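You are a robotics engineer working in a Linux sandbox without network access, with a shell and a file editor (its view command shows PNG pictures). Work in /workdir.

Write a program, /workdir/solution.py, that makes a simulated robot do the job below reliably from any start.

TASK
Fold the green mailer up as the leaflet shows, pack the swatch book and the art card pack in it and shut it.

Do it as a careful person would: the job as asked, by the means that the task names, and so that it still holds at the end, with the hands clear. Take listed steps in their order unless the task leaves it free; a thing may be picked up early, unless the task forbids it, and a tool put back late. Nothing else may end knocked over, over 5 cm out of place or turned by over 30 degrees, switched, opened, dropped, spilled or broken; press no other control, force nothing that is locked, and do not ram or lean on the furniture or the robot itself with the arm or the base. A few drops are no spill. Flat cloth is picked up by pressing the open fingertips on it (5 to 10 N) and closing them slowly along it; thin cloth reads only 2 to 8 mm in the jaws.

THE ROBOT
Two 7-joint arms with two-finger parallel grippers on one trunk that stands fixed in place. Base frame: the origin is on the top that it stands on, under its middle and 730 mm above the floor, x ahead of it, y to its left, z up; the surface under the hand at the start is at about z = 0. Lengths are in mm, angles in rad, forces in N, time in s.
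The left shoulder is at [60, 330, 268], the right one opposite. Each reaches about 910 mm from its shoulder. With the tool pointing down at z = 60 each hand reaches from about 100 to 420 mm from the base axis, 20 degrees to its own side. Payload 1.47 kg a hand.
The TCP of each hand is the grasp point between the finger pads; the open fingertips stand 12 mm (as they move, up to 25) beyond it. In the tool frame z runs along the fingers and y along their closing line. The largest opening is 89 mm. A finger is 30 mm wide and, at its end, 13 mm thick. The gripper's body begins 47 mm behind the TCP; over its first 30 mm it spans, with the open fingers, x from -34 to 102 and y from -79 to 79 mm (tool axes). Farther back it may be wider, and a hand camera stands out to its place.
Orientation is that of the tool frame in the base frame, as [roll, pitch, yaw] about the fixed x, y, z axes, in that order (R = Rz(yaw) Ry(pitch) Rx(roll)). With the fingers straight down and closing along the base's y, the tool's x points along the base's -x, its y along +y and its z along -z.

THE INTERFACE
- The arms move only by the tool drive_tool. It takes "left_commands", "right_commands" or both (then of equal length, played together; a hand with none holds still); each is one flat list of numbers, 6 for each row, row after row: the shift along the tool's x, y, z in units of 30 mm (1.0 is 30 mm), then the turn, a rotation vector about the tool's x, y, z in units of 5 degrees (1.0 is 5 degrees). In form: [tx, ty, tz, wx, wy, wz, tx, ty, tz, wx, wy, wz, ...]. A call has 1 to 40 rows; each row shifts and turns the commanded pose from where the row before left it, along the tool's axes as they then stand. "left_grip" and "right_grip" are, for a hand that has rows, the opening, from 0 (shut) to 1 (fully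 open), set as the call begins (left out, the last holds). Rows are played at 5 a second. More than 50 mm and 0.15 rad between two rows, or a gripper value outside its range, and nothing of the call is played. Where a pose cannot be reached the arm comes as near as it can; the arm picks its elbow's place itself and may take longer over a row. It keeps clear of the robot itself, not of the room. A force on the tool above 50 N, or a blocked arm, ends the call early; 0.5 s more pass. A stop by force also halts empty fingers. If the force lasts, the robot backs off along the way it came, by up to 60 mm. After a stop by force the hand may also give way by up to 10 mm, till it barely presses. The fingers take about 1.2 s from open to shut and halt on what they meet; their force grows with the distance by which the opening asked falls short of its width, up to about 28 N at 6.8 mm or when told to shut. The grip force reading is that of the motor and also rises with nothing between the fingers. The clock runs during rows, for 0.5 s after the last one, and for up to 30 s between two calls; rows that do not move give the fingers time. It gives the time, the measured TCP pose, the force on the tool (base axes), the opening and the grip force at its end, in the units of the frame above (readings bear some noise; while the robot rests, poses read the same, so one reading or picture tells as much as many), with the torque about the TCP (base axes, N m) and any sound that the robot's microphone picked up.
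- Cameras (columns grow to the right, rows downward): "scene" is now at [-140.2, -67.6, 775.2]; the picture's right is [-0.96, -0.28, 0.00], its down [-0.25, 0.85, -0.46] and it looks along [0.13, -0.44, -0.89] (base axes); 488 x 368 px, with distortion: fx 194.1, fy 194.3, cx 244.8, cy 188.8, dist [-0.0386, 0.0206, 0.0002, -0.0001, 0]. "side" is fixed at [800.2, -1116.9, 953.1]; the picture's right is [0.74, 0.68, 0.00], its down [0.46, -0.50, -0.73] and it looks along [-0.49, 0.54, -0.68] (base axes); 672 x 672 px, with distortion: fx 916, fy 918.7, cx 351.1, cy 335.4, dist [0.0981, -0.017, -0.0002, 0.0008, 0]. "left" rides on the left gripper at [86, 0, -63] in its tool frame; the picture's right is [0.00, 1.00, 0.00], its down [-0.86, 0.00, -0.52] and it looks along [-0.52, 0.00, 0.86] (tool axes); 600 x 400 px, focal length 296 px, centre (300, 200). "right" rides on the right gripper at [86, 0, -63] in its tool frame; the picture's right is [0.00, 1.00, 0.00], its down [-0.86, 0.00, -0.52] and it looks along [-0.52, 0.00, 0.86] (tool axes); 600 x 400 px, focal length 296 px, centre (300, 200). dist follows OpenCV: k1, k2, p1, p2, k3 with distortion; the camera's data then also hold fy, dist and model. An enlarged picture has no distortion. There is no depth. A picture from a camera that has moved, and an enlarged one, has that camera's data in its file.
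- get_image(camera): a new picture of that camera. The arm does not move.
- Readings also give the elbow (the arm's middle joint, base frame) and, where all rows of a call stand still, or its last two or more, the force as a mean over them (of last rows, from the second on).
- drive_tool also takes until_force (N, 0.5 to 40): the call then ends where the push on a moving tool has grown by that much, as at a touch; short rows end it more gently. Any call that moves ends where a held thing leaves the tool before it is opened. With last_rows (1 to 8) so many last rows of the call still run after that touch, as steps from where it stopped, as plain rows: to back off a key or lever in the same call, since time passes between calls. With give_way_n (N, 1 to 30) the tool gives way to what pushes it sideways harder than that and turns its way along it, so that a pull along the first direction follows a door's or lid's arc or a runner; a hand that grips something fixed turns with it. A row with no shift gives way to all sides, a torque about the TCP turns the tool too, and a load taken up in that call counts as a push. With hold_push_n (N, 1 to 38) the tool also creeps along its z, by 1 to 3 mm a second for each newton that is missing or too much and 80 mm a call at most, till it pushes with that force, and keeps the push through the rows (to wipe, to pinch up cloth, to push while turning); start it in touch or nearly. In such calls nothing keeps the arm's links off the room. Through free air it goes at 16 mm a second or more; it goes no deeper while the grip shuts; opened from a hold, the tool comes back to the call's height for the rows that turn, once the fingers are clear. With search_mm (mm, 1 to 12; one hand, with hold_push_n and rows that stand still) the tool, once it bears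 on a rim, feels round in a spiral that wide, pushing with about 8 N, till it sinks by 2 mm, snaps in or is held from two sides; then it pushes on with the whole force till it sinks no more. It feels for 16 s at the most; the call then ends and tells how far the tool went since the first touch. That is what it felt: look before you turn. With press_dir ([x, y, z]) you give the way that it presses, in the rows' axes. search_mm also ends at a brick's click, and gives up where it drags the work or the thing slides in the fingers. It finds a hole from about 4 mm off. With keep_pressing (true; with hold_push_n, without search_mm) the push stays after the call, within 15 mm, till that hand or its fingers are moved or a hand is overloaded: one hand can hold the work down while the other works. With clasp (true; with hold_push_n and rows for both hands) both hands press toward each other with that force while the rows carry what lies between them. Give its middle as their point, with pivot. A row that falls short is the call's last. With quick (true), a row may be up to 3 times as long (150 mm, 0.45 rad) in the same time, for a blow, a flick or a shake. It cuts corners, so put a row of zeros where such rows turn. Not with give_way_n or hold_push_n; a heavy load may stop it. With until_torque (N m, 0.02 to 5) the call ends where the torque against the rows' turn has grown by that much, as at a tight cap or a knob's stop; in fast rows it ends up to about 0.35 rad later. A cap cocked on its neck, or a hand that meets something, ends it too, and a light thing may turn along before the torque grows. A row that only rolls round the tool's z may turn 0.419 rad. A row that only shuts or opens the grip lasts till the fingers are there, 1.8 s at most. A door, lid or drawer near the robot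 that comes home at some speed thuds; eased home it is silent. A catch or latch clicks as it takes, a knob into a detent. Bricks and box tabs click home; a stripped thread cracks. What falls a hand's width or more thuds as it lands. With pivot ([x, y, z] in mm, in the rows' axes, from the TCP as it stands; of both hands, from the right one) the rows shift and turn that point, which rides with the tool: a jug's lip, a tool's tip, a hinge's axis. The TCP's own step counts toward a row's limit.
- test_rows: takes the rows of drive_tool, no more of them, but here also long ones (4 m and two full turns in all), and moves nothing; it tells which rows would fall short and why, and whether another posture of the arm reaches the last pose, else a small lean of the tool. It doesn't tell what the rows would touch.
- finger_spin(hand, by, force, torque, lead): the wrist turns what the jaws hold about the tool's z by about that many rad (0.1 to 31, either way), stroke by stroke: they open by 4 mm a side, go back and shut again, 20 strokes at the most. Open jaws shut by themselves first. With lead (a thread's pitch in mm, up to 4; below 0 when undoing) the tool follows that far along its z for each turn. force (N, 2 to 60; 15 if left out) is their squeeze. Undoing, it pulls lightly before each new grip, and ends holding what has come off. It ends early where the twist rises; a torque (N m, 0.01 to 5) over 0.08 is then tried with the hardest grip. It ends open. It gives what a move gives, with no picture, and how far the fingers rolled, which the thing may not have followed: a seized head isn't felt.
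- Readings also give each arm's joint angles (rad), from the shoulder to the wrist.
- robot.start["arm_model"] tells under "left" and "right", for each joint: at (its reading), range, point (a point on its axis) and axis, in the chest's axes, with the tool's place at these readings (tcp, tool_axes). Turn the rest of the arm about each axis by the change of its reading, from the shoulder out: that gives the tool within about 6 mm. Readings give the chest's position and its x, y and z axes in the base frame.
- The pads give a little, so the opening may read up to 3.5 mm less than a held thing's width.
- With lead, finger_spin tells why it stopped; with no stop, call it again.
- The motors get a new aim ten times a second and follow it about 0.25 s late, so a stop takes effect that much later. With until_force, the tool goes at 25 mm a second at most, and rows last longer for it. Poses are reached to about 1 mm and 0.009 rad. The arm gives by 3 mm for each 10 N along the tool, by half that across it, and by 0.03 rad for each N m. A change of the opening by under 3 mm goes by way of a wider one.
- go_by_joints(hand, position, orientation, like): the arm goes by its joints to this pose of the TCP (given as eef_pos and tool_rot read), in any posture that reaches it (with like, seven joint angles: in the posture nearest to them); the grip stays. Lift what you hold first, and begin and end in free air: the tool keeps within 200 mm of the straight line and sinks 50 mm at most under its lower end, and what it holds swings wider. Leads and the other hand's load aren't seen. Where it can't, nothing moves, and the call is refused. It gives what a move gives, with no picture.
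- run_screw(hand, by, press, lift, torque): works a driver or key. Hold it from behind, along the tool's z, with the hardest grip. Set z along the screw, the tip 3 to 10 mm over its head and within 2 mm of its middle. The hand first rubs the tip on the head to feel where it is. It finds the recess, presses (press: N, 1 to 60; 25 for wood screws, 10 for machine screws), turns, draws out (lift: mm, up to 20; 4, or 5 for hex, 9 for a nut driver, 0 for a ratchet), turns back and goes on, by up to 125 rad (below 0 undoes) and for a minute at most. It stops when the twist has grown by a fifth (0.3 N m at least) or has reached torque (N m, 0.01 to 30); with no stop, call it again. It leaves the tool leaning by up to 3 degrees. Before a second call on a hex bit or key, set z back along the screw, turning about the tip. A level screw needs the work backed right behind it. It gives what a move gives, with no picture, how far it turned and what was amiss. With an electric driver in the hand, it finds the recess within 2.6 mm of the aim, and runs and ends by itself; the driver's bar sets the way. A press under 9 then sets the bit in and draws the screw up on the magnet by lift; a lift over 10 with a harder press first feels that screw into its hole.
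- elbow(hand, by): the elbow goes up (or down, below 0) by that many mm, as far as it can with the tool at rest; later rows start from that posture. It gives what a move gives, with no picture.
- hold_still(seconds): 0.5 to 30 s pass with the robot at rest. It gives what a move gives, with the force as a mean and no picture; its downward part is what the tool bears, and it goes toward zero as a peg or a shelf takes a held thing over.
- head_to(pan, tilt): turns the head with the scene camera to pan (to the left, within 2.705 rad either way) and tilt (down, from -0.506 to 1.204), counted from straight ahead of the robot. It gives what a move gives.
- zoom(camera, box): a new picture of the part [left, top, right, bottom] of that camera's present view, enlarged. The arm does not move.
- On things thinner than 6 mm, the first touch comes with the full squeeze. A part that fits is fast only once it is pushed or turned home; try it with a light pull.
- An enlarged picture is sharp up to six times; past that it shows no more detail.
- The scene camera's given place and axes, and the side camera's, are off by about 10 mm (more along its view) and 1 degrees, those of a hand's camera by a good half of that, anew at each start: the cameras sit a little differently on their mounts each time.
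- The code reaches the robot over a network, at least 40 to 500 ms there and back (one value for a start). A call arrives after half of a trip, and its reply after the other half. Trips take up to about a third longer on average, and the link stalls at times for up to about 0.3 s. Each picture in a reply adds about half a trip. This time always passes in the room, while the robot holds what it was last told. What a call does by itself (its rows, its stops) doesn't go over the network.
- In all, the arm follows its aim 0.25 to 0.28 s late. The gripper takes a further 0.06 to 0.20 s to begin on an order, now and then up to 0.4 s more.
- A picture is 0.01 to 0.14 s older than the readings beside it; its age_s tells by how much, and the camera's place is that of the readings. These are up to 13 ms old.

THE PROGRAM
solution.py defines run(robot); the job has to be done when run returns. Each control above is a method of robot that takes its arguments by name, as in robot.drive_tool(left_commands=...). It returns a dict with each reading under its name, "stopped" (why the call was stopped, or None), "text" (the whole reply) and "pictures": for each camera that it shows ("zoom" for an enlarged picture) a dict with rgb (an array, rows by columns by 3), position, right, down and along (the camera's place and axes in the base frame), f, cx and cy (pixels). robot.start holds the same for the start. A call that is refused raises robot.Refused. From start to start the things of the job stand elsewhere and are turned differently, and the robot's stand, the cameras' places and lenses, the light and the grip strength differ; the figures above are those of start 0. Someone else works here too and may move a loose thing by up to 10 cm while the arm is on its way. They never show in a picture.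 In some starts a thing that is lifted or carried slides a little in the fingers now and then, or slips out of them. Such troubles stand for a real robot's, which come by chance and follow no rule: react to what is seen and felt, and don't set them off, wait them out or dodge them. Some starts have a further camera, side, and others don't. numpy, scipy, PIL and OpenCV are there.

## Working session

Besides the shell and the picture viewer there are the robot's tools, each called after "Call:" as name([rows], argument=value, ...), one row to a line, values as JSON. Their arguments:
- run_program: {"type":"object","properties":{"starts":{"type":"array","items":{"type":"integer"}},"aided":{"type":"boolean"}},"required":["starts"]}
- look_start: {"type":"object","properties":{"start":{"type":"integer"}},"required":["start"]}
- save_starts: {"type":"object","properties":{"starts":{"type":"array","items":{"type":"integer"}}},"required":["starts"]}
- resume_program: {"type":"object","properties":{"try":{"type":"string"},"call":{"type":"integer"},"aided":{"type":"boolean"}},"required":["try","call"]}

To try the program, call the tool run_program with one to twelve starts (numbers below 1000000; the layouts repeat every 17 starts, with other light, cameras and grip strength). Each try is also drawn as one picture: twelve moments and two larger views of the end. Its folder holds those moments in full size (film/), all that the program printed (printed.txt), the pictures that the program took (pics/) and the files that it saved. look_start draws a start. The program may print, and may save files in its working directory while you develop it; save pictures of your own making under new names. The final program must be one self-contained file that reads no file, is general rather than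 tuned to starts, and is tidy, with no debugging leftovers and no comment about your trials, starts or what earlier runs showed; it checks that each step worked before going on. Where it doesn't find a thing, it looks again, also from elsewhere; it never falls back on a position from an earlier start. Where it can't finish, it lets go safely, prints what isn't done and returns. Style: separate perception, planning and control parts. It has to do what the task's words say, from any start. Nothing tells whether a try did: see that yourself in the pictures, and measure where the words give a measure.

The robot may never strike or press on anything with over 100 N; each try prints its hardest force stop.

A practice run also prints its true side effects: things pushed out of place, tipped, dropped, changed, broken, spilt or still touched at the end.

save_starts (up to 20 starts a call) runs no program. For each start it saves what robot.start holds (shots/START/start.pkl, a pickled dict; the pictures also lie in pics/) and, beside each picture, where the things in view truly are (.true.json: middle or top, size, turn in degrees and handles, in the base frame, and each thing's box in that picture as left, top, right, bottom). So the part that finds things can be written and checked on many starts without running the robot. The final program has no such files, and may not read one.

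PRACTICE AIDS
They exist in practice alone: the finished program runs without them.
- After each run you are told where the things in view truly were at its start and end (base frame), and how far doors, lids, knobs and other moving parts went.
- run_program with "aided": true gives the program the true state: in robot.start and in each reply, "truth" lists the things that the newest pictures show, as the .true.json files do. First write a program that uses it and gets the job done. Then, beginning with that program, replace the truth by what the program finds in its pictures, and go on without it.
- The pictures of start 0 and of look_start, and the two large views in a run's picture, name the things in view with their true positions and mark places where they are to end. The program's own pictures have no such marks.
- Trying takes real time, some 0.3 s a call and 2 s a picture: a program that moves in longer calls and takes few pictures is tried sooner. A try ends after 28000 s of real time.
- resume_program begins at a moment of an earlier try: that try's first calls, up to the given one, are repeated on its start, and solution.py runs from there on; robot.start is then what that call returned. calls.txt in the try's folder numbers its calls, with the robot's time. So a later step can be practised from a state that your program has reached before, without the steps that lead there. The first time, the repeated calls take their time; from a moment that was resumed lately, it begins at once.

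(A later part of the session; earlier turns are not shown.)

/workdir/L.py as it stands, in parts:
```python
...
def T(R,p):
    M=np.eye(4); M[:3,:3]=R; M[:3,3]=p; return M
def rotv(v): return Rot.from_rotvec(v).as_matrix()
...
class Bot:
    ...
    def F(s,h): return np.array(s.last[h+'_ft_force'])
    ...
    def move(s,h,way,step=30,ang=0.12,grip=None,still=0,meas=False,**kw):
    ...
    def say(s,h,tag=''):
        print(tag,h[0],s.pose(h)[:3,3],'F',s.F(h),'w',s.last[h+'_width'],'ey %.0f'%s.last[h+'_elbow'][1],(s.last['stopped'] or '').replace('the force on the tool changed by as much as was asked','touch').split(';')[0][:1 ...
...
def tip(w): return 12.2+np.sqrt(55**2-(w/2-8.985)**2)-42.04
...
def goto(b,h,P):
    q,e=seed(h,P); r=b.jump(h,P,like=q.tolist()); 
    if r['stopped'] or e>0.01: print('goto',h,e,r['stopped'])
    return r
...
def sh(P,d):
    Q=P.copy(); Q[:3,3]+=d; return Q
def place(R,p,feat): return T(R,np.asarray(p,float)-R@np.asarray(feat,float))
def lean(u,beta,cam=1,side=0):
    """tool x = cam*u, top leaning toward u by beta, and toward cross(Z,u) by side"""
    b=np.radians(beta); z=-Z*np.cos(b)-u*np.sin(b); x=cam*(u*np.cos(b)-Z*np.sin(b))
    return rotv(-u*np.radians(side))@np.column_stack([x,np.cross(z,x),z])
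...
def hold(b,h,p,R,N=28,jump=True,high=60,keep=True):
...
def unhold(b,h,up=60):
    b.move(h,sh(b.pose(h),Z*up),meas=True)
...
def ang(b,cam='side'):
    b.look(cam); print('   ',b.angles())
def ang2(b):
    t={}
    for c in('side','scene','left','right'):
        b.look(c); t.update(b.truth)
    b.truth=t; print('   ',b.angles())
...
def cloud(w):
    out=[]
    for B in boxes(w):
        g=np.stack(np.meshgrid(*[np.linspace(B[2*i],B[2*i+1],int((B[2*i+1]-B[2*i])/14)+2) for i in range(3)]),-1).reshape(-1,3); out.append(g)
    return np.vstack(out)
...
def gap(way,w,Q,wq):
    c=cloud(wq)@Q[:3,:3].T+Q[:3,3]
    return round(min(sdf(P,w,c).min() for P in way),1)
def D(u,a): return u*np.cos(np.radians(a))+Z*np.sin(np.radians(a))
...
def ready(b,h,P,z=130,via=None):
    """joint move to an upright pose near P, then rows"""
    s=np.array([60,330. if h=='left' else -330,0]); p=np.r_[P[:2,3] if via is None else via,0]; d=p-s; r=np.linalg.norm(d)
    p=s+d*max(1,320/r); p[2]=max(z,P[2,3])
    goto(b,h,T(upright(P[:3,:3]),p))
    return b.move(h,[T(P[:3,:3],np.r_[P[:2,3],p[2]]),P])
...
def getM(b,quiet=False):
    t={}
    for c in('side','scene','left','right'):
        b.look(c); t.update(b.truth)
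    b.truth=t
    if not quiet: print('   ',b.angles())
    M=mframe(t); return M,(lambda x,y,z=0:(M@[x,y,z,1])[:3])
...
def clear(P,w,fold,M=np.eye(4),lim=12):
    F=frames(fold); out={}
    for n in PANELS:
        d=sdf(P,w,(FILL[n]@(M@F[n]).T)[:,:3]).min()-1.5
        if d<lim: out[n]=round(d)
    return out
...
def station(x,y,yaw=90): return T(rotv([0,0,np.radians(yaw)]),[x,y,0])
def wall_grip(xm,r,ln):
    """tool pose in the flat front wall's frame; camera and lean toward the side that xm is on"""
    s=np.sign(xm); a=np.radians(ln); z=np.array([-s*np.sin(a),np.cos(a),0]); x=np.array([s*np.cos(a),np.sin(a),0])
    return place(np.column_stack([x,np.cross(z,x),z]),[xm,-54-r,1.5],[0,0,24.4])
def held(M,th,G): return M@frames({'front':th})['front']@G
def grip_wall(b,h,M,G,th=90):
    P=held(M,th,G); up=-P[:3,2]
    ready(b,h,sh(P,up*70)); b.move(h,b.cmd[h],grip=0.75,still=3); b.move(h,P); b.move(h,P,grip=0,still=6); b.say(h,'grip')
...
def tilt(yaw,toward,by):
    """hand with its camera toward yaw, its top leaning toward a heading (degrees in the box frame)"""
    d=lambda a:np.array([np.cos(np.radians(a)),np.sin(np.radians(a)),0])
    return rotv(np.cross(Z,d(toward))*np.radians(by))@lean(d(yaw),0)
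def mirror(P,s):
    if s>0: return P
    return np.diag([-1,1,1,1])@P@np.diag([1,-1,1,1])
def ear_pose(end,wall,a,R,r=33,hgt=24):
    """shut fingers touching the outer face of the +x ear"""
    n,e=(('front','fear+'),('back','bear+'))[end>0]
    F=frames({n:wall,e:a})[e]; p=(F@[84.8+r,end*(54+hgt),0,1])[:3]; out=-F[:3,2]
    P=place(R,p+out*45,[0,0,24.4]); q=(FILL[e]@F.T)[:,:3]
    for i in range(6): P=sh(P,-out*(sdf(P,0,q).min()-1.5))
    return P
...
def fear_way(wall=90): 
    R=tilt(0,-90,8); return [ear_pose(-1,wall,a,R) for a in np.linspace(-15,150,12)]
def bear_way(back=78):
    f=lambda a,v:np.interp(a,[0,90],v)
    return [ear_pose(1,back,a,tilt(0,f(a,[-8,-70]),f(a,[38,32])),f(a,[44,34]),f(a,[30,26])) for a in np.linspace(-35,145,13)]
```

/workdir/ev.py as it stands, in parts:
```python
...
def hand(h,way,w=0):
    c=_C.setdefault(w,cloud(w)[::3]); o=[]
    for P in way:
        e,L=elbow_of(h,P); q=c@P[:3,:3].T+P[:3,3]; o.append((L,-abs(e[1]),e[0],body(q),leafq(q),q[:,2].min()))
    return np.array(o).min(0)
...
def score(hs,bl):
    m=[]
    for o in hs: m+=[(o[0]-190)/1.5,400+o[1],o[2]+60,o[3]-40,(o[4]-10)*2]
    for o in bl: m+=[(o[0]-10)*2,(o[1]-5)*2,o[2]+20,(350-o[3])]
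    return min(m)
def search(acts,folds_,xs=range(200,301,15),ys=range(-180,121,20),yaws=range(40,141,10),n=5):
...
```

View /workdir/v/m.png

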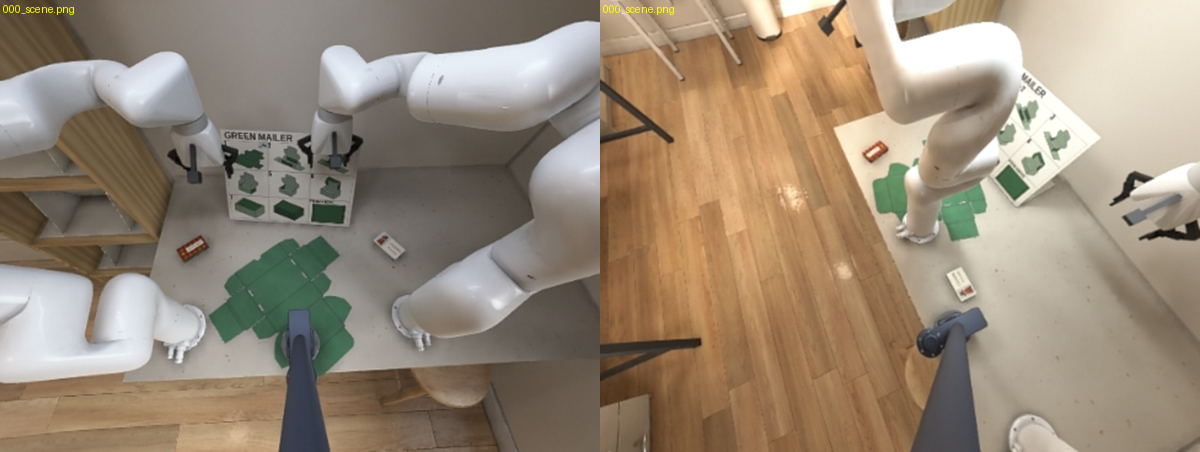

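```bash
cd /workdir && sed -i 's/(o\[0\]-190)\/1.5/(o[0]-150)\/1.5/' ev.py && cat > t3.py <<'E'
from ev import *
I=np.eye(4); f=[{'front':90,'back':86}]
S=station(265,-125,88); G=wall_grip(-55,24,15)
print('ref holder',hand('right',[held(S,90,G)]),'bear',hand('left',[S@P for P in bear_way(86)[:1]]),hand('left',[S@sh(bear_way(86)[0],X*40)]))
G=wall_grip(-55,24,5); H=('right',[held(I,90,G)],0)
kw=dict(xs=range(200,306,15),ys=range(-180,61,20),yaws=range(40,111,10),n=3)
print('fear'); search([H,('left',fear_way(80)[::3],0)],f,**kw)
print('bear'); search([H,('left',bear_way(86)[::3]+[sh(bear_way(86)[0],X*30)],0)],f,**kw)
sd=[place(tilt(-90,-90,12),[x+w/2,-8,z],[0,0,tip(w)]) for x,z,w in((240,6,60),(95,107,60),(44,67,60))]
print('side'); search([H,('left',sd,60)],f,**kw)
sd=[place(tilt(-90,0,28),[x+w/2,-8,z],[0,0,tip(w)]) for x,z,w in((240,6,0),(200,50,0))]
print('ramp'); search([H,('left',sd,0)],f,**kw)
E
time python3 t3.py
```

```text
ref holder [ 191.  -334.8   44.7  135.2   27.7   21.3] bear [ 166.8 -265.2   99.6   13.4  146.8   18.5] [ 135.7 -291.2   90.2   42.7  149.6   18.5]
fear
60 (230, 0, 90) [ 262. -301.   86.  120.   68.   24.] [ 251. -323.   68.  112.   40.   19.] [ 95.  73. 161. 284. 217.]
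59 (215, 0, 90) [ 252. -306.   80.  106.   80.   24.] [ 240. -330.   60.   99.   52.   19.] [ 80.  85. 146. 269. 217.]
59 (230, 20, 90) [ 277. -290.   93.  120.   70.   24.] [ 238. -331.   58.  121.   42.   19.] [ 95.  75. 161. 284. 237.]
bear
24 (215, 0, 50) [ 202. -344.   52.   64.  129.   24.] [ 208. -327.   87.   84.   52.   18.] [ 27.  19.  41. 313. 192.]
24 (215, -20, 50) [ 185. -359.   40.   68.  127.   24.] [ 213. -323.   94.   97.   50.   18.] [ 40.  17.  41. 313. 212.]
22 (230, -40, 60) [ 189. -353.   39.   99.   96.   24.] [ 183. -326.   81.   89.   45.   18.] [ 57.  26.  82. 321. 247.]
side
48 (230, -20, 80) [ 231. -321.   68.  115.   74.   24.] [ 222. -348.   40.  142.   42.    3.] [ 75.  79. 145. 299. 241.]
45 (230, -40, 80) [ 217. -331.   59.  122.   72.   24.] [ 228. -338.   52.  150.   40.    3.] [ 60.  77. 145. 299. 261.]
43 (230, 0, 80) [ 246. -310.   77.  112.   75.   24.] [ 216. -357.   29.  135.   43.    3.] [ 87.  81. 145. 299. 221.]
ramp
37 (215, 60, 70) [ 272. -287.   86.   80.  104.   24.] [ 206. -341.   26.  128.   38.   -0.] [ 42.  73.  97. 296. 277.]
36 (215, -20, 70) [ 207. -339.   53.   93.   96.   24.] [ 204. -333.   38.  150.   30.   -0.] [ 64.  65.  97. 296. 237.]
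35 (215, 40, 70) [ 255. -300.   79.   80.  102.   24.] [ 203. -338.   26.  131.   36.   -0.] [ 47.  71.  97. 296. 257.]
real	0m17.622s
user	0m17.569s
sys	0m0.112s
```

```bash
cd /workdir && cat > lib3.py <<'E'
class Stop(Exception): pass
def go(b,h,way,**kw):
    r=b.move(h,way,**kw)
    if r['stopped'] or 'short' in r['text']: b.say(h,'STOP'); raise Stop
def run(robot):
    b=Bot(robot)
    try: job(b)
    except Stop: ang2(b)
def arms(s): return ('right','left')[::s]
def st(s,x,y,yaw): return station(x,y*s,90+(yaw-90)*s)
def wgrip(s): return wall_grip(-55*s,24,5)
def ears3(b,s,S):
    A,B=arms(s); G=wgrip(s); w=lambda P:S@mirror(P,s)
    go(b,A,held(S,80,G),step=15); way=fear_way(80)
    ready(b,B,w(sh(way[0],Z*70))); go(b,B,w(way[0]),grip=0); go(b,B,[w(P) for P in way],step=12); ang(b)
    go(b,B,[w(P) for P in way[::-1][:5]]+[w(sh(way[7],X*25+Z*70))],step=20)
    way=bear_way(84)
    go(b,B,[w(sh(way[4],X*45+Z*30)),w(sh(way[0],X*30+Z*10)),w(way[0])])
    go(b,B,[w(P) for P in way],step=12); b.say(B,'bear'); ang(b)
    go(b,B,[w(P) for P in way[::-1][:5]]+[w(sh(way[8],X*40+Z*70))],step=20); ang(b)
def side3(b,s,S,hw=88):
    A,B=arms(s); G=wgrip(s); w=lambda P:S@mirror(P,s)
    def ramp(a,out=0,ln=None):
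        ln=np.interp(a,[15,45],[28,0]) if ln is None else ln
        R=rotv(X*np.radians(np.interp(a,[20,70],[0,12])))@tilt(-90,0,ln)
        return w(place(R,np.array([88.3+out,-4,1.5])+127*D(X,a),[0,-13,24.4-26]))
    go(b,B,[sh(ramp(15,45),Z*70),ramp(15,45)])
    piv=np.array([-133.*s,0,0]); R=rotv(-Y*s*np.radians(7)); go(b,A,held(S@T(R,piv-R@piv),hw,G)); ang(b)
    go(b,B,ramp(16,0),step=12); go(b,A,held(S,hw,G)); ang(b)
    go(b,B,[ramp(a) for a in np.linspace(22,90,8)],step=12); b.say(B,'up'); ang(b)
    at=lambda x,z,o=60: w(place(tilt(-90,-90,12),[x+o/2,-4,z],[0,0,tip(o)]))
    go(b,B,[at(100+25,104,0)]); go(b,B,[at(104,104)],grip=60/89,still=3); ang(b)
    for x,z in((72,104),(53,89),(44,67)):
        go(b,B,at(x,z),step=10); b.say(B,(x,z)); ang(b)
    for x,z,o in((46,44,56),(56,28,42),(68,20,27),(77,17,14),(80,17,0)):
        go(b,B,at(x,z,max(o,10)),grip=o/89,step=6,still=3); b.say(B,(x,z)); ang(b)
    P=at(70,17,30); go(b,B,P,grip=30/89,still=3); go(b,B,sh(P,-P[:3,2]*90)); ang2(b)
E
echo 'cat lib0.py lib1.py model.py lib2.py lib3.py > L.py; cat L.py exp.py > solution.py' > mk
cat > exp.py <<'E'
def job(b):
    goto(b,'left',T(b.cmd['left'][:3,:3],[400,150,240]))
    M,W=getM(b); S=st(1,222,-25,65)
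    grip_wall(b,'right',M,wgrip(1),75); go(b,'right',held(S,85,wgrip(1)),step=15); ang(b)
    ears3(b,1,S)
    side3(b,1,S)
E
sh mk; python3 -c "
from L import *
for a in(16,30,45,60,75,90):
    ln=np.interp(a,[15,45],[28,0]); R=rotv(X*np.radians(np.interp(a,[20,70],[0,12])))@tilt(-90,0,ln)
    P=place(R,np.array([88.3,-4,1.5])+127*D(X,a),[0,-13,-1.6]); print(a,P[:3,3],P[:3,1],clear(P,0,{'outer+':a,'back':86,'front':90}), (cloud(0)@P[:3,:3].T+P[:3,3])[:,2].min())
"
```

```text
16 [198.1  -4.   41. ] [-0.9 -0.   0.5] {'inner+': -13} 13.334712459752794
30 [185.3  -4.1  66.6] [-1.  -0.   0.2] {'inner+': -14} 39.10394931641389
45 [165.1  -3.8  89.7] [-1. -0. -0.] {'inner+': -14} 63.75152643061288
60 [138.8  -3.7 109.9] [-1. -0. -0.] {'inner+': -11} 83.16019939683966
75 [108.2  -3.7 122.6] [-1. -0. -0.] {'inner+': -6} 95.39349109869026
90 [ 75.3  -3.7 126.9] [-1. -0. -0.] {'inner+': -1} 99.72091115997858
```

```bash
cd /workdir && sed -i 's/\[0,-13,24.4-26\]/[0,13,24.4-26]/; s/at(100+25,104,0)/at(115,104,0)/' lib3.py && sh mk
```

```text
(no output)
```

Call:
resume_program(try="036_start6", call=114, aided=true)

```text
start 6: the program ran to its end; ended at 236 s after 25 calls; force stops 1, the hardest at 57 N; side effects: mailer front is still touched; mailer flap is still touched; mailer right dust is still touched; mailer right back ear is still touched; picture: runs/039_start6/film.png
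truly, at the start (base frame, mm): green mailer middle [265.0, -9.0, 2.0], turned 92.0 degrees; swatch book middle [246.0, -392.0, 9.0], turned 88.0 degrees; green mailer inside top [261.0, -9.0, 3.0], turned 92.0 degrees; art card pack middle [262.0, 266.0, 9.0], turned 38.0 degrees; green mailer right front ear middle [344.0, 104.0, 2.0], turned to -0.0 degrees (shut 90.0, open 0.0); green mailer front wall middle [349.0, -5.0, 2.0], turned to -0.0 degrees (shut 90.0, open 0.0); green mailer right outer wall middle [260.0, 110.0, 2.0], turned to -0.0 degrees (shut 90.0, open 0.0); green mailer right wall top middle [259.0, 144.0, 2.0], turned to 0.0 degrees (shut 90.0, open 0.0); green mailer right inner wall middle [257.0, 177.0, 2.0], turned to 0.0 degrees (shut 90.0, open 0.0); green mailer left front ear middle [353.0, -114.0, 2.0], turned to -0.0 degrees (shut 90.0, open 0.0); green mailer left inner wall middle [273.0, -195.0, 2.0], turned to 0.0 degrees (shut 90.0, open 0.0); green mailer right back ear middle [178.0, 96.0, 2.0], turned to 0.0 degrees (shut 90.0, open 0.0); green mailer left wall top middle [272.0, -161.0, 2.0], turned to 0.0 degrees (shut 90.0, open 0.0); green mailer back wall middle [181.0, -12.0, 2.0], turned to -0.0 degrees (shut 90.0, open 0.0); green mailer left outer wall middle [271.0, -128.0, 2.0], turned to -0.0 degrees (shut 90.0, open 0.0); green mailer left back ear middle [187.0, -121.0, 2.0], turned to 0.0 degrees (shut 90.0, open 0.0)
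truly, at the end (base frame, mm): green mailer middle [224.0, -39.0, 6.0], turned 62.0 degrees; swatch book middle [246.0, -392.0, 9.0], turned 88.0 degrees; green mailer inside top [220.0, -37.0, 7.0], turned 62.0 degrees; art card pack middle [262.0, 266.0, 9.0], turned 38.0 degrees; green mailer right back ear middle [244.0, 70.0, 33.0], turned to 25.3 degrees (shut 90.0, open 0.0); green mailer front wall middle [276.0, -68.0, 36.0], turned to 80.5 degrees (shut 90.0, open 0.0); green mailer left front ear middle [225.0, -164.0, 29.0], turned to -1.0 degrees (shut 90.0, open 0.0); green mailer right outer wall middle [279.0, 66.0, 6.0], turned to -10.1 degrees (shut 90.0, open 0.0); green mailer right wall top middle [295.0, 96.0, 2.0], turned to 4.0 degrees (shut 90.0, open 0.0); green mailer right lid wing middle [259.0, 49.0, 115.0], turned to -0.1 degrees (shut 90.0, open 0.0); green mailer right inner wall middle [310.0, 125.0, 2.0], turned to 3.4 degrees (shut 90.0, open 0.0); green mailer right front ear middle [297.0, 23.0, 42.0], turned to 76.9 degrees (shut 90.0, open 0.0); green mailer left outer wall middle [169.0, -144.0, 2.0], turned to 2.6 degrees (shut 90.0, open 0.0); green mailer left lid wing middle [167.0, -127.0, 106.0], turned to 0.1 degrees (shut 90.0, open 0.0); green mailer lid middle [213.0, -39.0, 110.0], turned to -1.1 degrees (shut 90.0, open 0.0); green mailer back wall middle [186.0, -21.0, 34.0], turned to 113.5 degrees (shut 90.0, open 0.0)
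truly, parts that move: green mailer right front ear turns from 90 (shut) to 0 (open) degrees: -0 at the start, -1.1 to 146.9 on the way, 76.9 at the end; green mailer front wall turns from 90 (shut) to 0 (open) degrees: -0 at the start, -0 to 84.6 on the way, 80.5 at the end; green mailer right outer wall turns from 90 (shut) to 0 (open) degrees: -0 at the start, -10.1 to 0.3 on the way, -10.1 at the end; green mailer right wall top turns from 90 (shut) to 0 (open) degrees: 0 at the start, 0 to 4 on the way, 4 at the end; green mailer right inner wall turns from 90 (shut) to 0 (open) degrees: 0 at the start, 0 to 3.4 on the way, 3.4 at the end; green mailer left front ear turns from 90 (shut) to 0 (open) degrees: -0 at the start, -1.1 to -0 on the way, -1 at the end; green mailer left inner wall turns from 90 (shut) to 0 (open) degrees: 0 at the start, 0 to 0.4 on the way, 0.4 at the end; green mailer right back ear turns from 90 (shut) to 0 (open) degrees: 0 at the start, -16.2 to 25.3 on the way, 25.3 at the end
    front=69 back=86 bear-=-16 ?bear+,outer+,top+,inner+ M=[288.0, -112.0, 2.0] 88.0 tilt 0
grip r [ 351.9 -170.8   48. ] F [ 0.1 -0.1  0.1] w 2.7 ey -304 
    front=85 back=84 bear-=-16 ?bear+,wing+,top+,inner+ M=[223.0, -25.0, 2.0] 65.0 tilt 0
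    front=80 back=82 bear+=-16 fear+=147 ?tuck,bear-,wing-,inner- M=[223.0, -26.0, 2.0] 65.0 tilt 0
ELBOW left 230.6 [86.3, 454.2, 536.5]
!! 234.7 stopped in row 18 (left hand): the force on the tool passed its limit at 57 N (the readings are from after the stop); th
STOP l [258.1  93.6  55.8] F [-1.5  1.8  3.4] w 0.1 ey 199 stopped in row 18 (left hand): the force on the tool passed its limit at 57 N (the readings are from after the stop)
    front=80 back=114 bear+=25 fear+=77 outer+=-10 top+=4 inner+=3 bear-=-16 outer-=3 ?tuck,top-,inner- M=[224.0, -39.0, 6.0] 62.0 tilt 3
```

```bash
cd /workdir; python3 - <<'E'
s=open('lib3.py').read()
a=s.index('def ears3'); c=s.index('def side3')
s=s[:a]+'''def bear3(back=82,top=145):
    f=lambda a,v:np.interp(a,[0,90],v)
    return [ear_pose(1,back,a,tilt(0,f(a,[-8,-65]),f(a,[34,32])),f(a,[46,34]),f(a,[20,24])) for a in np.linspace(-35,top,13)]
def ears3(b,s,S,hb=104,hf=80,top=146):
    A,B=arms(s); G=wgrip(s); w=lambda P:S@mirror(P,s)
    go(b,A,held(S,hb,G),step=15); way=bear3(82,top); ang(b)
    ready(b,B,w(sh(way[0],X*35+Z*70))); go(b,B,[w(sh(way[0],X*20+Z*15)),w(way[0])],grip=0)
    go(b,B,[w(P) for P in way[:6]],step=12); b.say(B,'bear'); ang(b)
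    go(b,B,[w(P) for P in way[6:]],step=12); b.say(B,'bear'); ang(b)
    go(b,B,[w(P) for P in way[::-1][:5]]+[w(sh(way[8],X*45+Z*50))],step=20); ang(b)
    go(b,A,held(S,hf,G),step=15); way=[ear_pose(-1,hf,a,tilt(0,-90,8)) for a in np.linspace(-15,top,12)]
    go(b,B,[w(sh(way[0],Z*70+X*10)),w(way[0])]); go(b,B,[w(P) for P in way],step=12); b.say(B,'fear'); ang(b)
    go(b,B,[w(P) for P in way[::-1][:5]]+[w(sh(way[7],X*25+Z*70))],step=20); ang(b)
'''+s[c:]
open('lib3.py','w').write(s)
E
sh mk; cat > t3.py <<'E'
from L import *
I=np.eye(4)
print(clear(held(I,104,wgrip(1)),3,{'back':82,'front':104}))
for P,a in zip(bear3(),np.linspace(-35,145,13)):
    c=clear(P,0,{'back':82,'front':104,'bear+':a},lim=8); c.pop('bear+',0); print(int(a),c,gap([P],0,held(I,104,wgrip(1)),3),end=' ')
print()
for a in np.linspace(-15,146,12):
    P=ear_pose(-1,80,a,tilt(0,-90,8)); c=clear(P,0,{'back':84,'front':80,'bear+':76,'fear+':a},lim=8); c.pop('fear+',0); print(int(a),c,end=' ')
E
python3 t3.py
```

```text
{'front': -16, 'back': 11, 'lid': 1, 'fear-': 9, 'wing-': 1}
-35 {'wing+': -1} 134.9 -20 {'wing+': -1} 143.4 -5 {'wing+': 8} 148.8 10 {'outer+': 7} 147.6 25 {} 138.7 40 {'wing+': 7} 127.8 55 {'wing+': 6} 114.5 70 {'wing+': 4} 97.6 85 {'wing+': 2} 78.2 100 {'front': 4, 'fear+': 5, 'wing+': 6} 64.6 115 {'front': 2, 'fear+': 3, 'wing+': 8} 55.4 130 {'front': 3, 'fear+': 4, 'wing+': 6} 44.8 145 {'front': 6, 'lid': 4, 'fear+': 6, 'wing+': 2} 35.3 
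-15 {} 0 {} 14 {} 28 {} 43 {} 58 {} 72 {} 87 {} 102 {} 116 {'lid': 6, 'wing+': 6} 131 {'lid': 6, 'wing+': 6} 146 {} 
```

Call:
resume_program(try="036_start6", call=114, aided=true)

```text
start 6: the program ran to its end; ended at 281 s after 62 calls; force stops 0; side effects: mailer front is still touched; picture: runs/040_start6/film.png
truly, at the start (base frame, mm): green mailer middle [265.0, -9.0, 2.0], turned 92.0 degrees; swatch book middle [246.0, -392.0, 9.0], turned 88.0 degrees; green mailer inside top [261.0, -9.0, 3.0], turned 92.0 degrees; art card pack middle [262.0, 266.0, 9.0], turned 38.0 degrees; green mailer right front ear middle [344.0, 104.0, 2.0], turned to -0.0 degrees (shut 90.0, open 0.0); green mailer front wall middle [349.0, -5.0, 2.0], turned to -0.0 degrees (shut 90.0, open 0.0); green mailer right outer wall middle [260.0, 110.0, 2.0], turned to -0.0 degrees (shut 90.0, open 0.0); green mailer right wall top middle [259.0, 144.0, 2.0], turned to 0.0 degrees (shut 90.0, open 0.0); green mailer right inner wall middle [257.0, 177.0, 2.0], turned to 0.0 degrees (shut 90.0, open 0.0); green mailer left front ear middle [353.0, -114.0, 2.0], turned to -0.0 degrees (shut 90.0, open 0.0); green mailer left inner wall middle [273.0, -195.0, 2.0], turned to 0.0 degrees (shut 90.0, open 0.0); green mailer right back ear middle [178.0, 96.0, 2.0], turned to 0.0 degrees (shut 90.0, open 0.0); green mailer left wall top middle [272.0, -161.0, 2.0], turned to 0.0 degrees (shut 90.0, open 0.0); green mailer back wall middle [181.0, -12.0, 2.0], turned to -0.0 degrees (shut 90.0, open 0.0); green mailer left outer wall middle [271.0, -128.0, 2.0], turned to -0.0 degrees (shut 90.0, open 0.0); green mailer left back ear middle [187.0,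 -121.0, 2.0], turned to 0.0 degrees (shut 90.0, open 0.0)
truly, at the end (base frame, mm): green mailer middle [222.0, -25.0, 2.0], turned 65.0 degrees; swatch book middle [246.0, -392.0, 9.0], turned 88.0 degrees; green mailer inside top [219.0, -24.0, 3.0], turned 65.0 degrees; art card pack middle [262.0, 266.0, 9.0], turned 38.0 degrees; green mailer left front ear middle [227.0, -147.0, 31.0], turned to -1.3 degrees (shut 90.0, open 0.0); green mailer front wall middle [272.0, -49.0, 32.0], turned to 87.6 degrees (shut 90.0, open 0.0); green mailer right inner wall middle [264.0, 66.0, 69.0], turned to 69.6 degrees (shut 90.0, open 0.0); green mailer right wall top middle [275.0, 90.0, 52.0], turned to 33.9 degrees (shut 90.0, open 0.0); green mailer left outer wall middle [172.0, -134.0, 2.0], turned to 0.6 degrees (shut 90.0, open 0.0); green mailer right front ear middle [287.0, 40.0, 32.0], turned to 84.5 degrees (shut 90.0, open 0.0); green mailer right lid wing middle [193.0, 97.0, 113.0], turned to -1.3 degrees (shut 90.0, open 0.0); green mailer right outer wall middle [267.0, 72.0, 26.0], turned to 50.6 degrees (shut 90.0, open 0.0); green mailer right back ear middle [226.0, 72.0, 35.0], turned to 77.3 degrees (shut 90.0, open 0.0); green mailer left wall top middle [158.0, -164.0, 3.0], turned to 1.2 degrees (shut 90.0, open 0.0); green mailer back wall middle [167.0, 0.0, 32.0], turned to 78.5 degrees (shut 90.0, open 0.0); green mailer left back ear middle [118.0, -96.0, 29.0], turned to -13.3 degrees (shut 90.0, open 0.0)
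truly, parts that move: green mailer right front ear turns from 90 (shut) to 0 (open) degrees: -0 at the start, -1.4 to 142.7 on the way, 84.5 at the end; green mailer front wall turns from 90 (shut) to 0 (open) degrees: -0 at the start, -0 to 103.8 on the way, 87.6 at the end; green mailer right outer wall turns from 90 (shut) to 0 (open) degrees: -0 at the start, -0 to 90.5 on the way, 50.6 at the end; green mailer right wall top turns from 90 (shut) to 0 (open) degrees: 0 at the start, 0 to 65 on the way, 33.9 at the end; green mailer right inner wall turns from 90 (shut) to 0 (open) degrees: 0 at the start, 0 to 122.6 on the way, 69.6 at the end; green mailer left front ear turns from 90 (shut) to 0 (open) degrees: -0 at the start, -1.3 to -0 on the way, -1.3 at the end; green mailer left inner wall turns from 90 (shut) to 0 (open) degrees: 0 at the start, 0 to 1.5 on the way, 1.3 at the end; green mailer right back ear turns from 90 (shut) to 0 (open) degrees: 0 at the start, -16.2 to 142.8 on the way, 77.3 at the end
-0.7  0.5  0.2] w 0.1 ey 230 
    front=79 back=76 bear+=75 fear+=143 ?tuck,bear-,wing-,inner- M=[222.0, -25.0, 2.0] 65.0 tilt 1
    front=79 back=76 bear+=75 fear+=75 bear-=-13 ?lid,tuck,wing-,inner- M=[222.0, -25.0, 2.0] 65.0 tilt 1
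    front=87 back=76 fear+=75 bear-=-13 outer-=3 top-=2 inner-=2 ?lid,tuck,bear+,wing+ M=[221.0, -27.0, 17.0] 65.0 tilt 7
    front=87 back=76 bear+=75 fear+=74 outer+=12 top+=6 inner+=6 bear-=-13 ?lid,tuck,wing+,wing- M=[222.0, -25.0, 2.0] 65.0 tilt 0
up l [266.9  66.1 127.4] F [1.3 0.7 1.8] w 0.1 ey 228 
    front=88 back=76 bear+=78 fear+=85 outer+=57 top+=55 inner+=11 bear-=-13 ?lid,tuck,wing-,inner- M=[221.0, -26.0, 2.0] 65.0 tilt 0
    front=88 back=75 bear+=80 fear+=86 outer+=63 top+=48 inner+=8 bear-=-13 ?lid,tuck,wing-,inner- M=[222.0, -26.0, 2.0] 65.0 tilt 0
(72, 104) l [272.1  64.8 125.2] F [0.7 0.6 0.5] w 59.9 ey 228 
    front=88 back=75 bear+=86 fear+=88 outer+=80 top+=46 inner+=8 bear-=-13 ?lid,tuck,wing-,inner- M=[222.0, -25.0, 2.0] 65.0 tilt 0
(53, 89) l [263.9  47.  109.8] F [ 0.8 -0.1  1.1] w 59.9 ey 226 
    front=88 back=75 bear+=89 fear+=89 outer+=88 top+=57 inner+=10 ?tuck,bear-,wing-,inner- M=[222.0, -25.0, 2.0] 65.0 tilt 0
(44, 67) l [259.8  38.9  87.1] F [0.1 1.  1.8] w 59.9 ey 220 
    front=88 back=75 bear+=96 fear+=90 outer+=90 top+=65 inner+=29 ?tuck,bear-,wing-,inner- M=[222.0, -26.0, 2.0] 65.0 tilt 0
(46, 44) l [261.1  39.7  65.4] F [ 1.2 -1.2  1.6] w 56.1 ey 207 
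    front=88 back=76 bear+=93 fear+=89 outer+=89 top+=62 inner+=64 ?tuck,bear-,wing-,inner- M=[222.0, -25.0, 2.0] 65.0 tilt 0
(56, 28) l [262.1  40.7  51.9] F [-0.6 -0.9  2.8] w 42.4 ey 199 
    front=88 back=76 bear+=89 fear+=89 outer+=88 top+=56 inner+=91 ?tuck,bear-,wing-,inner- M=[222.0, -25.0, 2.0] 65.0 tilt 0
(68, 20) l [263.3  42.5  47.8] F [-2.3 -6.   5.8] w 26.8 ey 196 
    front=88 back=76 bear+=89 fear+=89 outer+=89 top+=51 inner+=107 bear-=-13 ?lid,tuck,wing-,inner- M=[223.0, -24.0, 2.0] 65.0 tilt 0
(77, 17) l [264.3  45.6  43.5] F [-0.5 -3.7  4.9] w 17.6 ey 193 
    front=88 back=77 bear+=89 fear+=90 outer+=90 top+=53 inner+=116 bear-=-13 ?lid,tuck,wing-,inner- M=[222.0, -24.0, 2.0] 65.0 tilt 0
(80, 17) l [265.8  48.3  41.9] F [ 0.1 -1.4  3.8] w 9.1 ey 191 
    front=88 back=78 bear+=90 fear+=90 outer+=90 top+=57 inner+=122 bear-=-13 ?lid,tuck,wing-,inner- M=[222.0, -25.0, 2.0] 65.0 tilt 0
    front=88 back=78 bear+=77 fear+=84 outer+=51 top+=34 inner+=70 bear-=-13 ?lid,tuck,wing-,inner- M=[222.0, -25.0, 2.0] 65.0 tilt 0
```

```bash
cd /workdir && head -12 runs/040_start6/printed.txt | cut -c1-170; tail -18 runs/040_start6/calls.txt | tr '\n' ';'
```

```text
    front=69 back=86 bear-=-16 ?bear+,outer+,top+,inner+ M=[288.0, -112.0, 2.0] 88.0 tilt 0
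grip r [ 351.7 -170.6   47.9] F [ 0.  -0.2  0.3] w 2.6 ey -305 
    front=84 back=83 bear-=-16 ?bear+,wing+,top+,inner+ M=[222.0, -25.0, 2.0] 65.0 tilt 0
    front=103 back=82 bear+=-16 bear-=-16 ?tuck,wing+,top+,inner+ M=[221.0, -26.0, 2.0] 65.0 tilt 0
ELBOW left 220.2 [-38.4, 476.4, 507.0]
bear l [245.2 120.6  45.6] F [0.1 0.8 1.2] w 0.1 ey 327 
    front=104 back=92 bear+=29 wing+=-2 bear-=-13 ?lid,tuck,wing-,inner- M=[222.0, -26.0, 2.0] 64.0 tilt 0
bear l [238.6  44.8  51. ] F [-0.2  2.4  2.1] w 0.1 ey 188 
    front=104 back=79 bear+=143 bear-=-13 ?tuck,inner+,wing-,inner- M=[222.0, -27.0, 2.0] 65.0 tilt 0
    front=104 back=75 bear+=75 bear-=-13 ?lid,tuck,wing-,inner- M=[221.0, -26.0, 2.0] 65.0 tilt 0
fear l [274.9  26.6  56.2] F [-0.7  0.5  0.2] w 0.1 ey 230 
    front=79 back=76 bear+=75 fear+=143 ?tuck,bear-,wing-,inner- M=[222.0, -25.0, 2.0] 65.0 tilt 1
159 263.1 s drive_tool;160 263.3 s get_image;161 265.6 s drive_tool;162 266.0 s get_image;163 268.1 s drive_tool;164 268.3 s get_image;165 270.2 s drive_tool;166 270.6 s get_image;167 272.8 s drive_tool;168 273.0 s get_image;169 275.3 s drive_tool;170 275.5 s get_image;171 278.0 s drive_tool;172 279.6 s drive_tool;173 279.8 s get_image;174 280.2 s get_image;175 280.6 s get_image;176 280.9 s get_image;
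```

```bash
cd /workdir; cat > exp.py <<'E'
def job(b):
    h='left'; P=b.cmd[h]; ang(b)
    for d in(3,6,9,12,15):
        b.move(h,sh(P,-Z*d),step=2); b.say(h,d); ang(b)
        if b.F(h)[2]>36: break
    b.move(h,sh(P,-Z*4)); b.say(h); b.move(h,b.cmd[h],grip=30/89,still=3); ang(b); b.move(h,sh(P,-P[:3,2]*90)); ang2(b)
E
sh mk
```

```text
(no output)
```

Call:
resume_program(try="040_start6", call=170, aided=true)

```text
start 6: the program ran to its end; ended at 290 s after 17 calls; force stops 0; side effects: mailer front is still touched; picture: runs/041_start6/film.png
truly, at the start (base frame, mm): green mailer middle [265.0, -9.0, 2.0], turned 92.0 degrees; swatch book middle [246.0, -392.0, 9.0], turned 88.0 degrees; green mailer inside top [261.0, -9.0, 3.0], turned 92.0 degrees; art card pack middle [262.0, 266.0, 9.0], turned 38.0 degrees; green mailer right front ear middle [344.0, 104.0, 2.0], turned to -0.0 degrees (shut 90.0, open 0.0); green mailer front wall middle [349.0, -5.0, 2.0], turned to -0.0 degrees (shut 90.0, open 0.0); green mailer right outer wall middle [260.0, 110.0, 2.0], turned to -0.0 degrees (shut 90.0, open 0.0); green mailer right wall top middle [259.0, 144.0, 2.0], turned to 0.0 degrees (shut 90.0, open 0.0); green mailer right inner wall middle [257.0, 177.0, 2.0], turned to 0.0 degrees (shut 90.0, open 0.0); green mailer left front ear middle [353.0, -114.0, 2.0], turned to -0.0 degrees (shut 90.0, open 0.0); green mailer left inner wall middle [273.0, -195.0, 2.0], turned to 0.0 degrees (shut 90.0, open 0.0); green mailer right back ear middle [178.0, 96.0, 2.0], turned to 0.0 degrees (shut 90.0, open 0.0); green mailer left wall top middle [272.0, -161.0, 2.0], turned to 0.0 degrees (shut 90.0, open 0.0); green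 mailer back wall middle [181.0, -12.0, 2.0], turned to -0.0 degrees (shut 90.0, open 0.0); green mailer left outer wall middle [271.0, -128.0, 2.0], turned to -0.0 degrees (shut 90.0, open 0.0); green mailer left back ear middle [187.0, -121.0, 2.0], turned to 0.0 degrees (shut 90.0, open 0.0)
truly, at the end (base frame, mm): green mailer middle [223.0, -26.0, 2.0], turned 65.0 degrees; swatch book middle [246.0, -392.0, 9.0], turned 88.0 degrees; green mailer inside top [219.0, -24.0, 3.0], turned 65.0 degrees; art card pack middle [262.0, 266.0, 9.0], turned 38.0 degrees; green mailer left front ear middle [227.0, -148.0, 31.0], turned to -1.3 degrees (shut 90.0, open 0.0); green mailer front wall middle [273.0, -49.0, 32.0], turned to 87.5 degrees (shut 90.0, open 0.0); green mailer right inner wall middle [265.0, 65.0, 68.0], turned to 71.7 degrees (shut 90.0, open 0.0); green mailer right wall top middle [276.0, 90.0, 53.0], turned to 33.0 degrees (shut 90.0, open 0.0); green mailer left outer wall middle [172.0, -133.0, 2.0], turned to 0.6 degrees (shut 90.0, open 0.0); green mailer right front ear middle [288.0, 40.0, 32.0], turned to 84.4 degrees (shut 90.0, open 0.0); green mailer right lid wing middle [197.0, 96.0, 113.0], turned to -1.1 degrees (shut 90.0, open 0.0); green mailer right outer wall middle [268.0, 72.0, 26.0], turned to 50.9 degrees (shut 90.0, open 0.0); green mailer right back ear middle [228.0, 71.0, 34.0], turned to 78.7 degrees (shut 90.0, open 0.0); green mailer left wall top middle [158.0, -164.0, 3.0], turned to 1.2 degrees (shut 90.0, open 0.0); green mailer back wall middle [169.0, -1.0, 32.0], turned to 80.2 degrees (shut 90.0, open 0.0); green mailer left back ear middle [119.0, -96.0, 29.0], turned to -13.3 degrees (shut 90.0, open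 0.0)
truly, parts that move: green mailer right front ear turns from 90 (shut) to 0 (open) degrees: -0 at the start, -1.4 to 143.2 on the way, 84.4 at the end; green mailer front wall turns from 90 (shut) to 0 (open) degrees: -0 at the start, -0 to 103.8 on the way, 87.5 at the end; green mailer right outer wall turns from 90 (shut) to 0 (open) degrees: -0 at the start, -0 to 90.4 on the way, 50.9 at the end; green mailer right wall top turns from 90 (shut) to 0 (open) degrees: 0 at the start, 0 to 62.8 on the way, 33 at the end; green mailer right inner wall turns from 90 (shut) to 0 (open) degrees: 0 at the start, 0 to 122.5 on the way, 71.7 at the end; green mailer left front ear turns from 90 (shut) to 0 (open) degrees: -0 at the start, -1.3 to -0 on the way, -1.3 at the end; green mailer left inner wall turns from 90 (shut) to 0 (open) degrees: 0 at the start, 0 to 1.5 on the way, 1.3 at the end; green mailer right back ear turns from 90 (shut) to 0 (open) degrees: 0 at the start, -16.2 to 143 on the way, 78.7 at the end
    front=88 back=78 bear+=90 fear+=90 outer+=90 top+=57 inner+=122 bear-=-13 ?lid,tuck,wing-,inner- M=[223.0, -25.0, 2.0] 65.0 tilt 0
3 l [265.7  48.2  41.7] F [-2.3  1.3 14.3] w 9.3 ey 188 
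    front=88 back=79 bear+=90 fear+=90 outer+=90 top+=58 inner+=122 bear-=-13 ?lid,tuck,wing-,inner- M=[223.0, -25.0, 2.0] 65.0 tilt 0
6 l [265.8  48.1  41.6] F [-3.9  3.5 21.9] w 9.3 ey 188 
    front=88 back=79 bear+=90 fear+=90 outer+=90 top+=58 inner+=121 bear-=-13 ?lid,tuck,wing-,inner- M=[223.0, -25.0, 2.0] 65.0 tilt 0
9 l [266.   48.   41.5] F [-6.1  6.9 31.4] w 9.3 ey 188 
    front=88 back=80 bear+=90 fear+=90 outer+=90 top+=59 inner+=121 bear-=-13 ?lid,tuck,wing-,inner- M=[223.0, -26.0, 2.0] 65.0 tilt 0
12 l [266.3  47.7  40.4] F [-8.6  8.1 37.9] w 9.3 ey 187 
    front=88 back=80 bear+=90 fear+=90 outer+=90 top+=60 inner+=119 bear-=-13 ?lid,tuck,wing-,inner- M=[223.0, -26.0, 2.0] 65.0 tilt 0
 l [266.3  47.7  40.3] F [ 0.3 -2.   8.3] w 9.3 ey 187 
    front=88 back=80 bear+=89 fear+=90 outer+=90 top+=54 inner+=113 bear-=-13 ?lid,tuck,wing-,inner- M=[223.0, -26.0, 2.0] 65.0 tilt 0
    front=88 back=80 bear+=79 fear+=84 outer+=51 top+=33 inner+=72 bear-=-13 ?lid,tuck,wing-,inner- M=[223.0, -26.0, 2.0] 65.0 tilt 0
```

```bash
cd /workdir; cat >> lib3.py <<'E'
def back3(b,a0=58,N=30):
    M,W=getM(b); A,B='right','left'; ex,u=M[:3,0],M[:3,1]
    hold(b,A,W(-192,-10,3),rotv(Y*0.15)@lean(-ex,0),28,keep=False)
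    H=W(-10,54,1.5); ft=[-16,0,24.4]
    def at(r,a,dz=0,ln=0,xm=0): return place(lean(u,ln),H+r*D(u,a)+2*D(u,a-90)+Z*dz+ex*xm,ft)
    P=at(222,a0,-35); ready(b,B,sh(P,u*12+Z*80),via=[260,-60]); go(b,B,sh(P,u*12),grip=0)
    go(b,B,[at(220,a,-35) for a in np.linspace(a0,85,4)]+[at(170,100,0,10),at(120,110,0,12),at(70,112,0,12),at(55,112,0,12)],step=15)
    go(b,B,[at(55,125,0,5),at(55,138),at(55,148,-4)],step=8)
    for a,dz in((155,-8),(158,-10),(161,-12),(163,-14)):
        go(b,B,at(55,a,dz),step=4); b.say(B,a); ang(b)
        if b.F(B)[2]>N: break
    go(b,B,[at(55,140),at(55,125,0,8),at(55,110,0,14),at(55,95,0,20),at(60,70,0,25)],step=12); ang(b)
    go(b,B,[at(120,66,0,25),at(200,70,0,15),at(260,72,0,0),sh(at(260,72,0,0),X*200)],step=20); unhold(b,A,100)
    goto(b,B,T(b.cmd[B][:3,:3],[400,150,240]))
E
cat > exp.py <<'E'
def job(b):
    back3(b)
    M,W=getM(b); S=st(1,222,-25,65)
    grip_wall(b,'right',M,wgrip(1),75); go(b,'right',held(S,85,wgrip(1)),step=15)
    ears3(b,1,S)
    side3(b,1,S)
E
sed -i 's/for a in np.linspace(-35,top,13)\]/for a in np.linspace(-42,top,13)]/' lib3.py; sh mk
```

```text
(no output)
```

Call:
resume_program(try="034_start6", call=79, aided=true)

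```text
start 6: the program ran to its end; ended at 267 s after 77 calls; force stops 0; side effects: mailer front is still touched; mailer right side is still touched; mailer right inner is still touched; picture: runs/042_start6/film.png
truly, at the start (base frame, mm): green mailer middle [265.0, -9.0, 2.0], turned 92.0 degrees; swatch book middle [246.0, -392.0, 9.0], turned 88.0 degrees; green mailer inside top [261.0, -9.0, 3.0], turned 92.0 degrees; art card pack middle [262.0, 266.0, 9.0], turned 38.0 degrees; green mailer right front ear middle [344.0, 104.0, 2.0], turned to -0.0 degrees (shut 90.0, open 0.0); green mailer front wall middle [349.0, -5.0, 2.0], turned to -0.0 degrees (shut 90.0, open 0.0); green mailer right outer wall middle [260.0, 110.0, 2.0], turned to -0.0 degrees (shut 90.0, open 0.0); green mailer right wall top middle [259.0, 144.0, 2.0], turned to 0.0 degrees (shut 90.0, open 0.0); green mailer right inner wall middle [257.0, 177.0, 2.0], turned to 0.0 degrees (shut 90.0, open 0.0); green mailer left front ear middle [353.0, -114.0, 2.0], turned to -0.0 degrees (shut 90.0, open 0.0); green mailer left inner wall middle [273.0, -195.0, 2.0], turned to 0.0 degrees (shut 90.0, open 0.0); green mailer right back ear middle [178.0, 96.0, 2.0], turned to 0.0 degrees (shut 90.0, open 0.0); green mailer left wall top middle [272.0, -161.0, 2.0], turned to 0.0 degrees (shut 90.0, open 0.0); green mailer back wall middle [181.0, -12.0, 2.0], turned to -0.0 degrees (shut 90.0, open 0.0); green mailer left outer wall middle [271.0, -128.0, 2.0], turned to -0.0 degrees (shut 90.0, open 0.0); green mailer left back ear middle [187.0, -121.0, 2.0], turned to 0.0 degrees (shut 90.0, open 0.0)
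truly, at the end (base frame, mm): green mailer middle [222.0, -24.0, 2.0], turned 65.0 degrees; swatch book middle [246.0, -392.0, 9.0], turned 88.0 degrees; green mailer inside top [219.0, -22.0, 3.0], turned 65.0 degrees; art card pack middle [262.0, 266.0, 9.0], turned 38.0 degrees; green mailer right inner wall middle [253.0, 41.0, 40.0], turned to 107.6 degrees (shut 90.0, open 0.0); green mailer right wall top middle [259.0, 55.0, 65.0], turned to 48.0 degrees (shut 90.0, open 0.0); green mailer right outer wall middle [260.0, 57.0, 32.0], turned to 89.2 degrees (shut 90.0, open 0.0); green mailer right front ear middle [287.0, 40.0, 32.0], turned to 89.4 degrees (shut 90.0, open 0.0); green mailer right back ear middle [224.0, 70.0, 36.0], turned to 89.2 degrees (shut 90.0, open 0.0); green mailer left front ear middle [227.0, -146.0, 31.0], turned to -1.2 degrees (shut 90.0, open 0.0); green mailer front wall middle [272.0, -47.0, 32.0], turned to 88.0 degrees (shut 90.0, open 0.0); green mailer left outer wall middle [172.0, -132.0, 2.0], turned to 0.8 degrees (shut 90.0, open 0.0); green mailer back wall middle [167.0, 2.0, 31.0], turned to 75.9 degrees (shut 90.0, open 0.0); green mailer right lid wing middle [189.0, 101.0, 112.0], turned to -1.4 degrees (shut 90.0, open 0.0); green mailer left wall top middle [158.0, -162.0, 3.0], turned to 1.2 degrees (shut 90.0, open 0.0); green mailer left back ear middle [116.0, -94.0, 28.0], turned to -14.1 degrees (shut 90.0, open 0.0)
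truly, parts that move: green mailer right front ear turns from 90 (shut) to 0 (open) degrees: -0 at the start, -1.4 to 144.6 on the way, 89.4 at the end; green mailer front wall turns from 90 (shut) to 0 (open) degrees: -0 at the start, -0 to 104.7 on the way, 88 at the end; green mailer right outer wall turns from 90 (shut) to 0 (open) degrees: -0 at the start, -0 to 90.4 on the way, 89.2 at the end; green mailer right wall top turns from 90 (shut) to 0 (open) degrees: 0 at the start, 0 to 62.4 on the way, 48 at the end; green mailer right inner wall turns from 90 (shut) to 0 (open) degrees: 0 at the start, 0 to 107.6 on the way, 107.6 at the end; green mailer left front ear turns from 90 (shut) to 0 (open) degrees: -0 at the start, -1.2 to -0 on the way, -1.2 at the end; green mailer left inner wall turns from 90 (shut) to 0 (open) degrees: 0 at the start, 0 to 1.5 on the way, 1.3 at the end; green mailer right back ear turns from 90 (shut) to 0 (open) degrees: 0 at the start, -37.1 to 142.9 on the way, 89.2 at the end
8.6  44.9  51.6] F [0.5 1.9 0.9] w 0.1 ey 449 
    front=104 back=78 bear+=143 bear-=-14 ?tuck,inner+,wing-,inner- M=[222.0, -24.0, 2.0] 65.0 tilt 0
ELBOW left 227.0 [252.9, 522.2, 395.9]
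    front=104 back=74 bear+=75 bear-=-14 ?lid,tuck,wing-,inner- M=[222.0, -24.0, 2.0] 65.0 tilt 0
fear l [275.5  26.3  55.5] F [-1.5  0.7  0. ] w 0.1 ey 408 
    front=80 back=75 bear+=75 fear+=144 bear-=-14 ?lid,tuck,wing-,inner- M=[222.0, -25.0, 2.0] 65.0 tilt 0
ELBOW left 237.5 [241.4, 476.4, 452.3]
    front=80 back=75 bear+=75 fear+=76 bear-=-14 ?lid,tuck,wing-,inner- M=[222.0, -25.0, 2.0] 65.0 tilt 0
ELBOW left 242.1 [90.7, 623.5, 231.4]
    front=87 back=75 fear+=76 bear-=-14 outer-=3 top-=2 inner-=2 ?lid,tuck,bear+,wing+ M=[222.0, -26.0, 17.0] 65.0 tilt 7
    front=88 back=75 bear+=75 fear+=76 outer+=12 top+=7 inner+=7 bear-=-14 ?lid,tuck,wing+,wing- M=[222.0, -25.0, 2.0] 65.0 tilt 0
up l [267.2  65.  126.4] F [ 0.4  1.2 -0.4] w 0.1 ey 469 
    front=88 back=74 bear+=87 fear+=89 outer+=84 top+=12 inner+=6 bear-=-14 ?lid,tuck,wing-,inner- M=[222.0, -25.0, 2.0] 65.0 tilt 0
ELBOW left 251.8 [301.2, 476.2, 366.3]
ELBOW left 253.4 [291.4, 494.6, 358.8]
    front=88 back=74 bear+=88 fear+=89 outer+=85 top+=10 inner+=4 bear-=-14 ?lid,tuck,wing-,inner- M=[222.0, -24.0, 2.0] 65.0 tilt 0
(72, 104) l [272.   64.  122.5] F [1.6 1.2 0.2] w 59.7 ey 466 
    front=88 back=74 bear+=91 fear+=90 outer+=90 top+=22 inner+=13 bear-=-14 ?lid,tuck,wing-,inner- M=[222.0, -25.0, 2.0] 65.0 tilt 0
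(53, 89) l [263.7  46.5 108.2] F [1.6 1.9 2.1] w 60.2 ey 449 
    front=88 back=74 bear+=94 fear+=90 outer+=90 top+=47 inner+=13 ?tuck,bear-,wing-,inner- M=[222.0, -25.0, 2.0] 65.0 tilt 0
(44, 67) l [260.5  39.   87.1] F [0.6 1.8 2.6] w 60.7 ey 443 
    front=88 back=75 bear+=97 fear+=90 outer+=90 top+=62 inner+=28 ?tuck,bear-,wing-,inner- M=[222.0, -25.0, 2.0] 65.0 tilt 0
(46, 44) l [261.7  38.7  66.8] F [ 0.9 -0.8  3.1] w 56.9 ey 443 
    front=88 back=75 bear+=92 fear+=89 outer+=89 top+=62 inner+=64 ?tuck,bear-,wing-,inner- M=[222.0, -24.0, 2.0] 65.0 tilt 0
(56, 28) l [261.5  39.5  53.5] F [-2.  -3.1  5.3] w 43.6 ey 442 
    front=88 back=75 bear+=89 fear+=89 outer+=89 top+=52 inner+=99 ?tuck,bear-,wing-,inner- M=[222.0, -24.0, 2.0] 65.0 tilt 0
STOP l [264.   41.1  48.2] F [-0.4 -1.2  0.9] w 28.4 ey 445 stopped in row 5 (left hand): the held thing left the tool
    front=88 back=76 bear+=89 fear+=89 outer+=89 top+=48 inner+=108 bear-=-14 ?lid,tuck,wing-,inner- M=[222.0, -24.0, 2.0] 65.0 tilt 0
```

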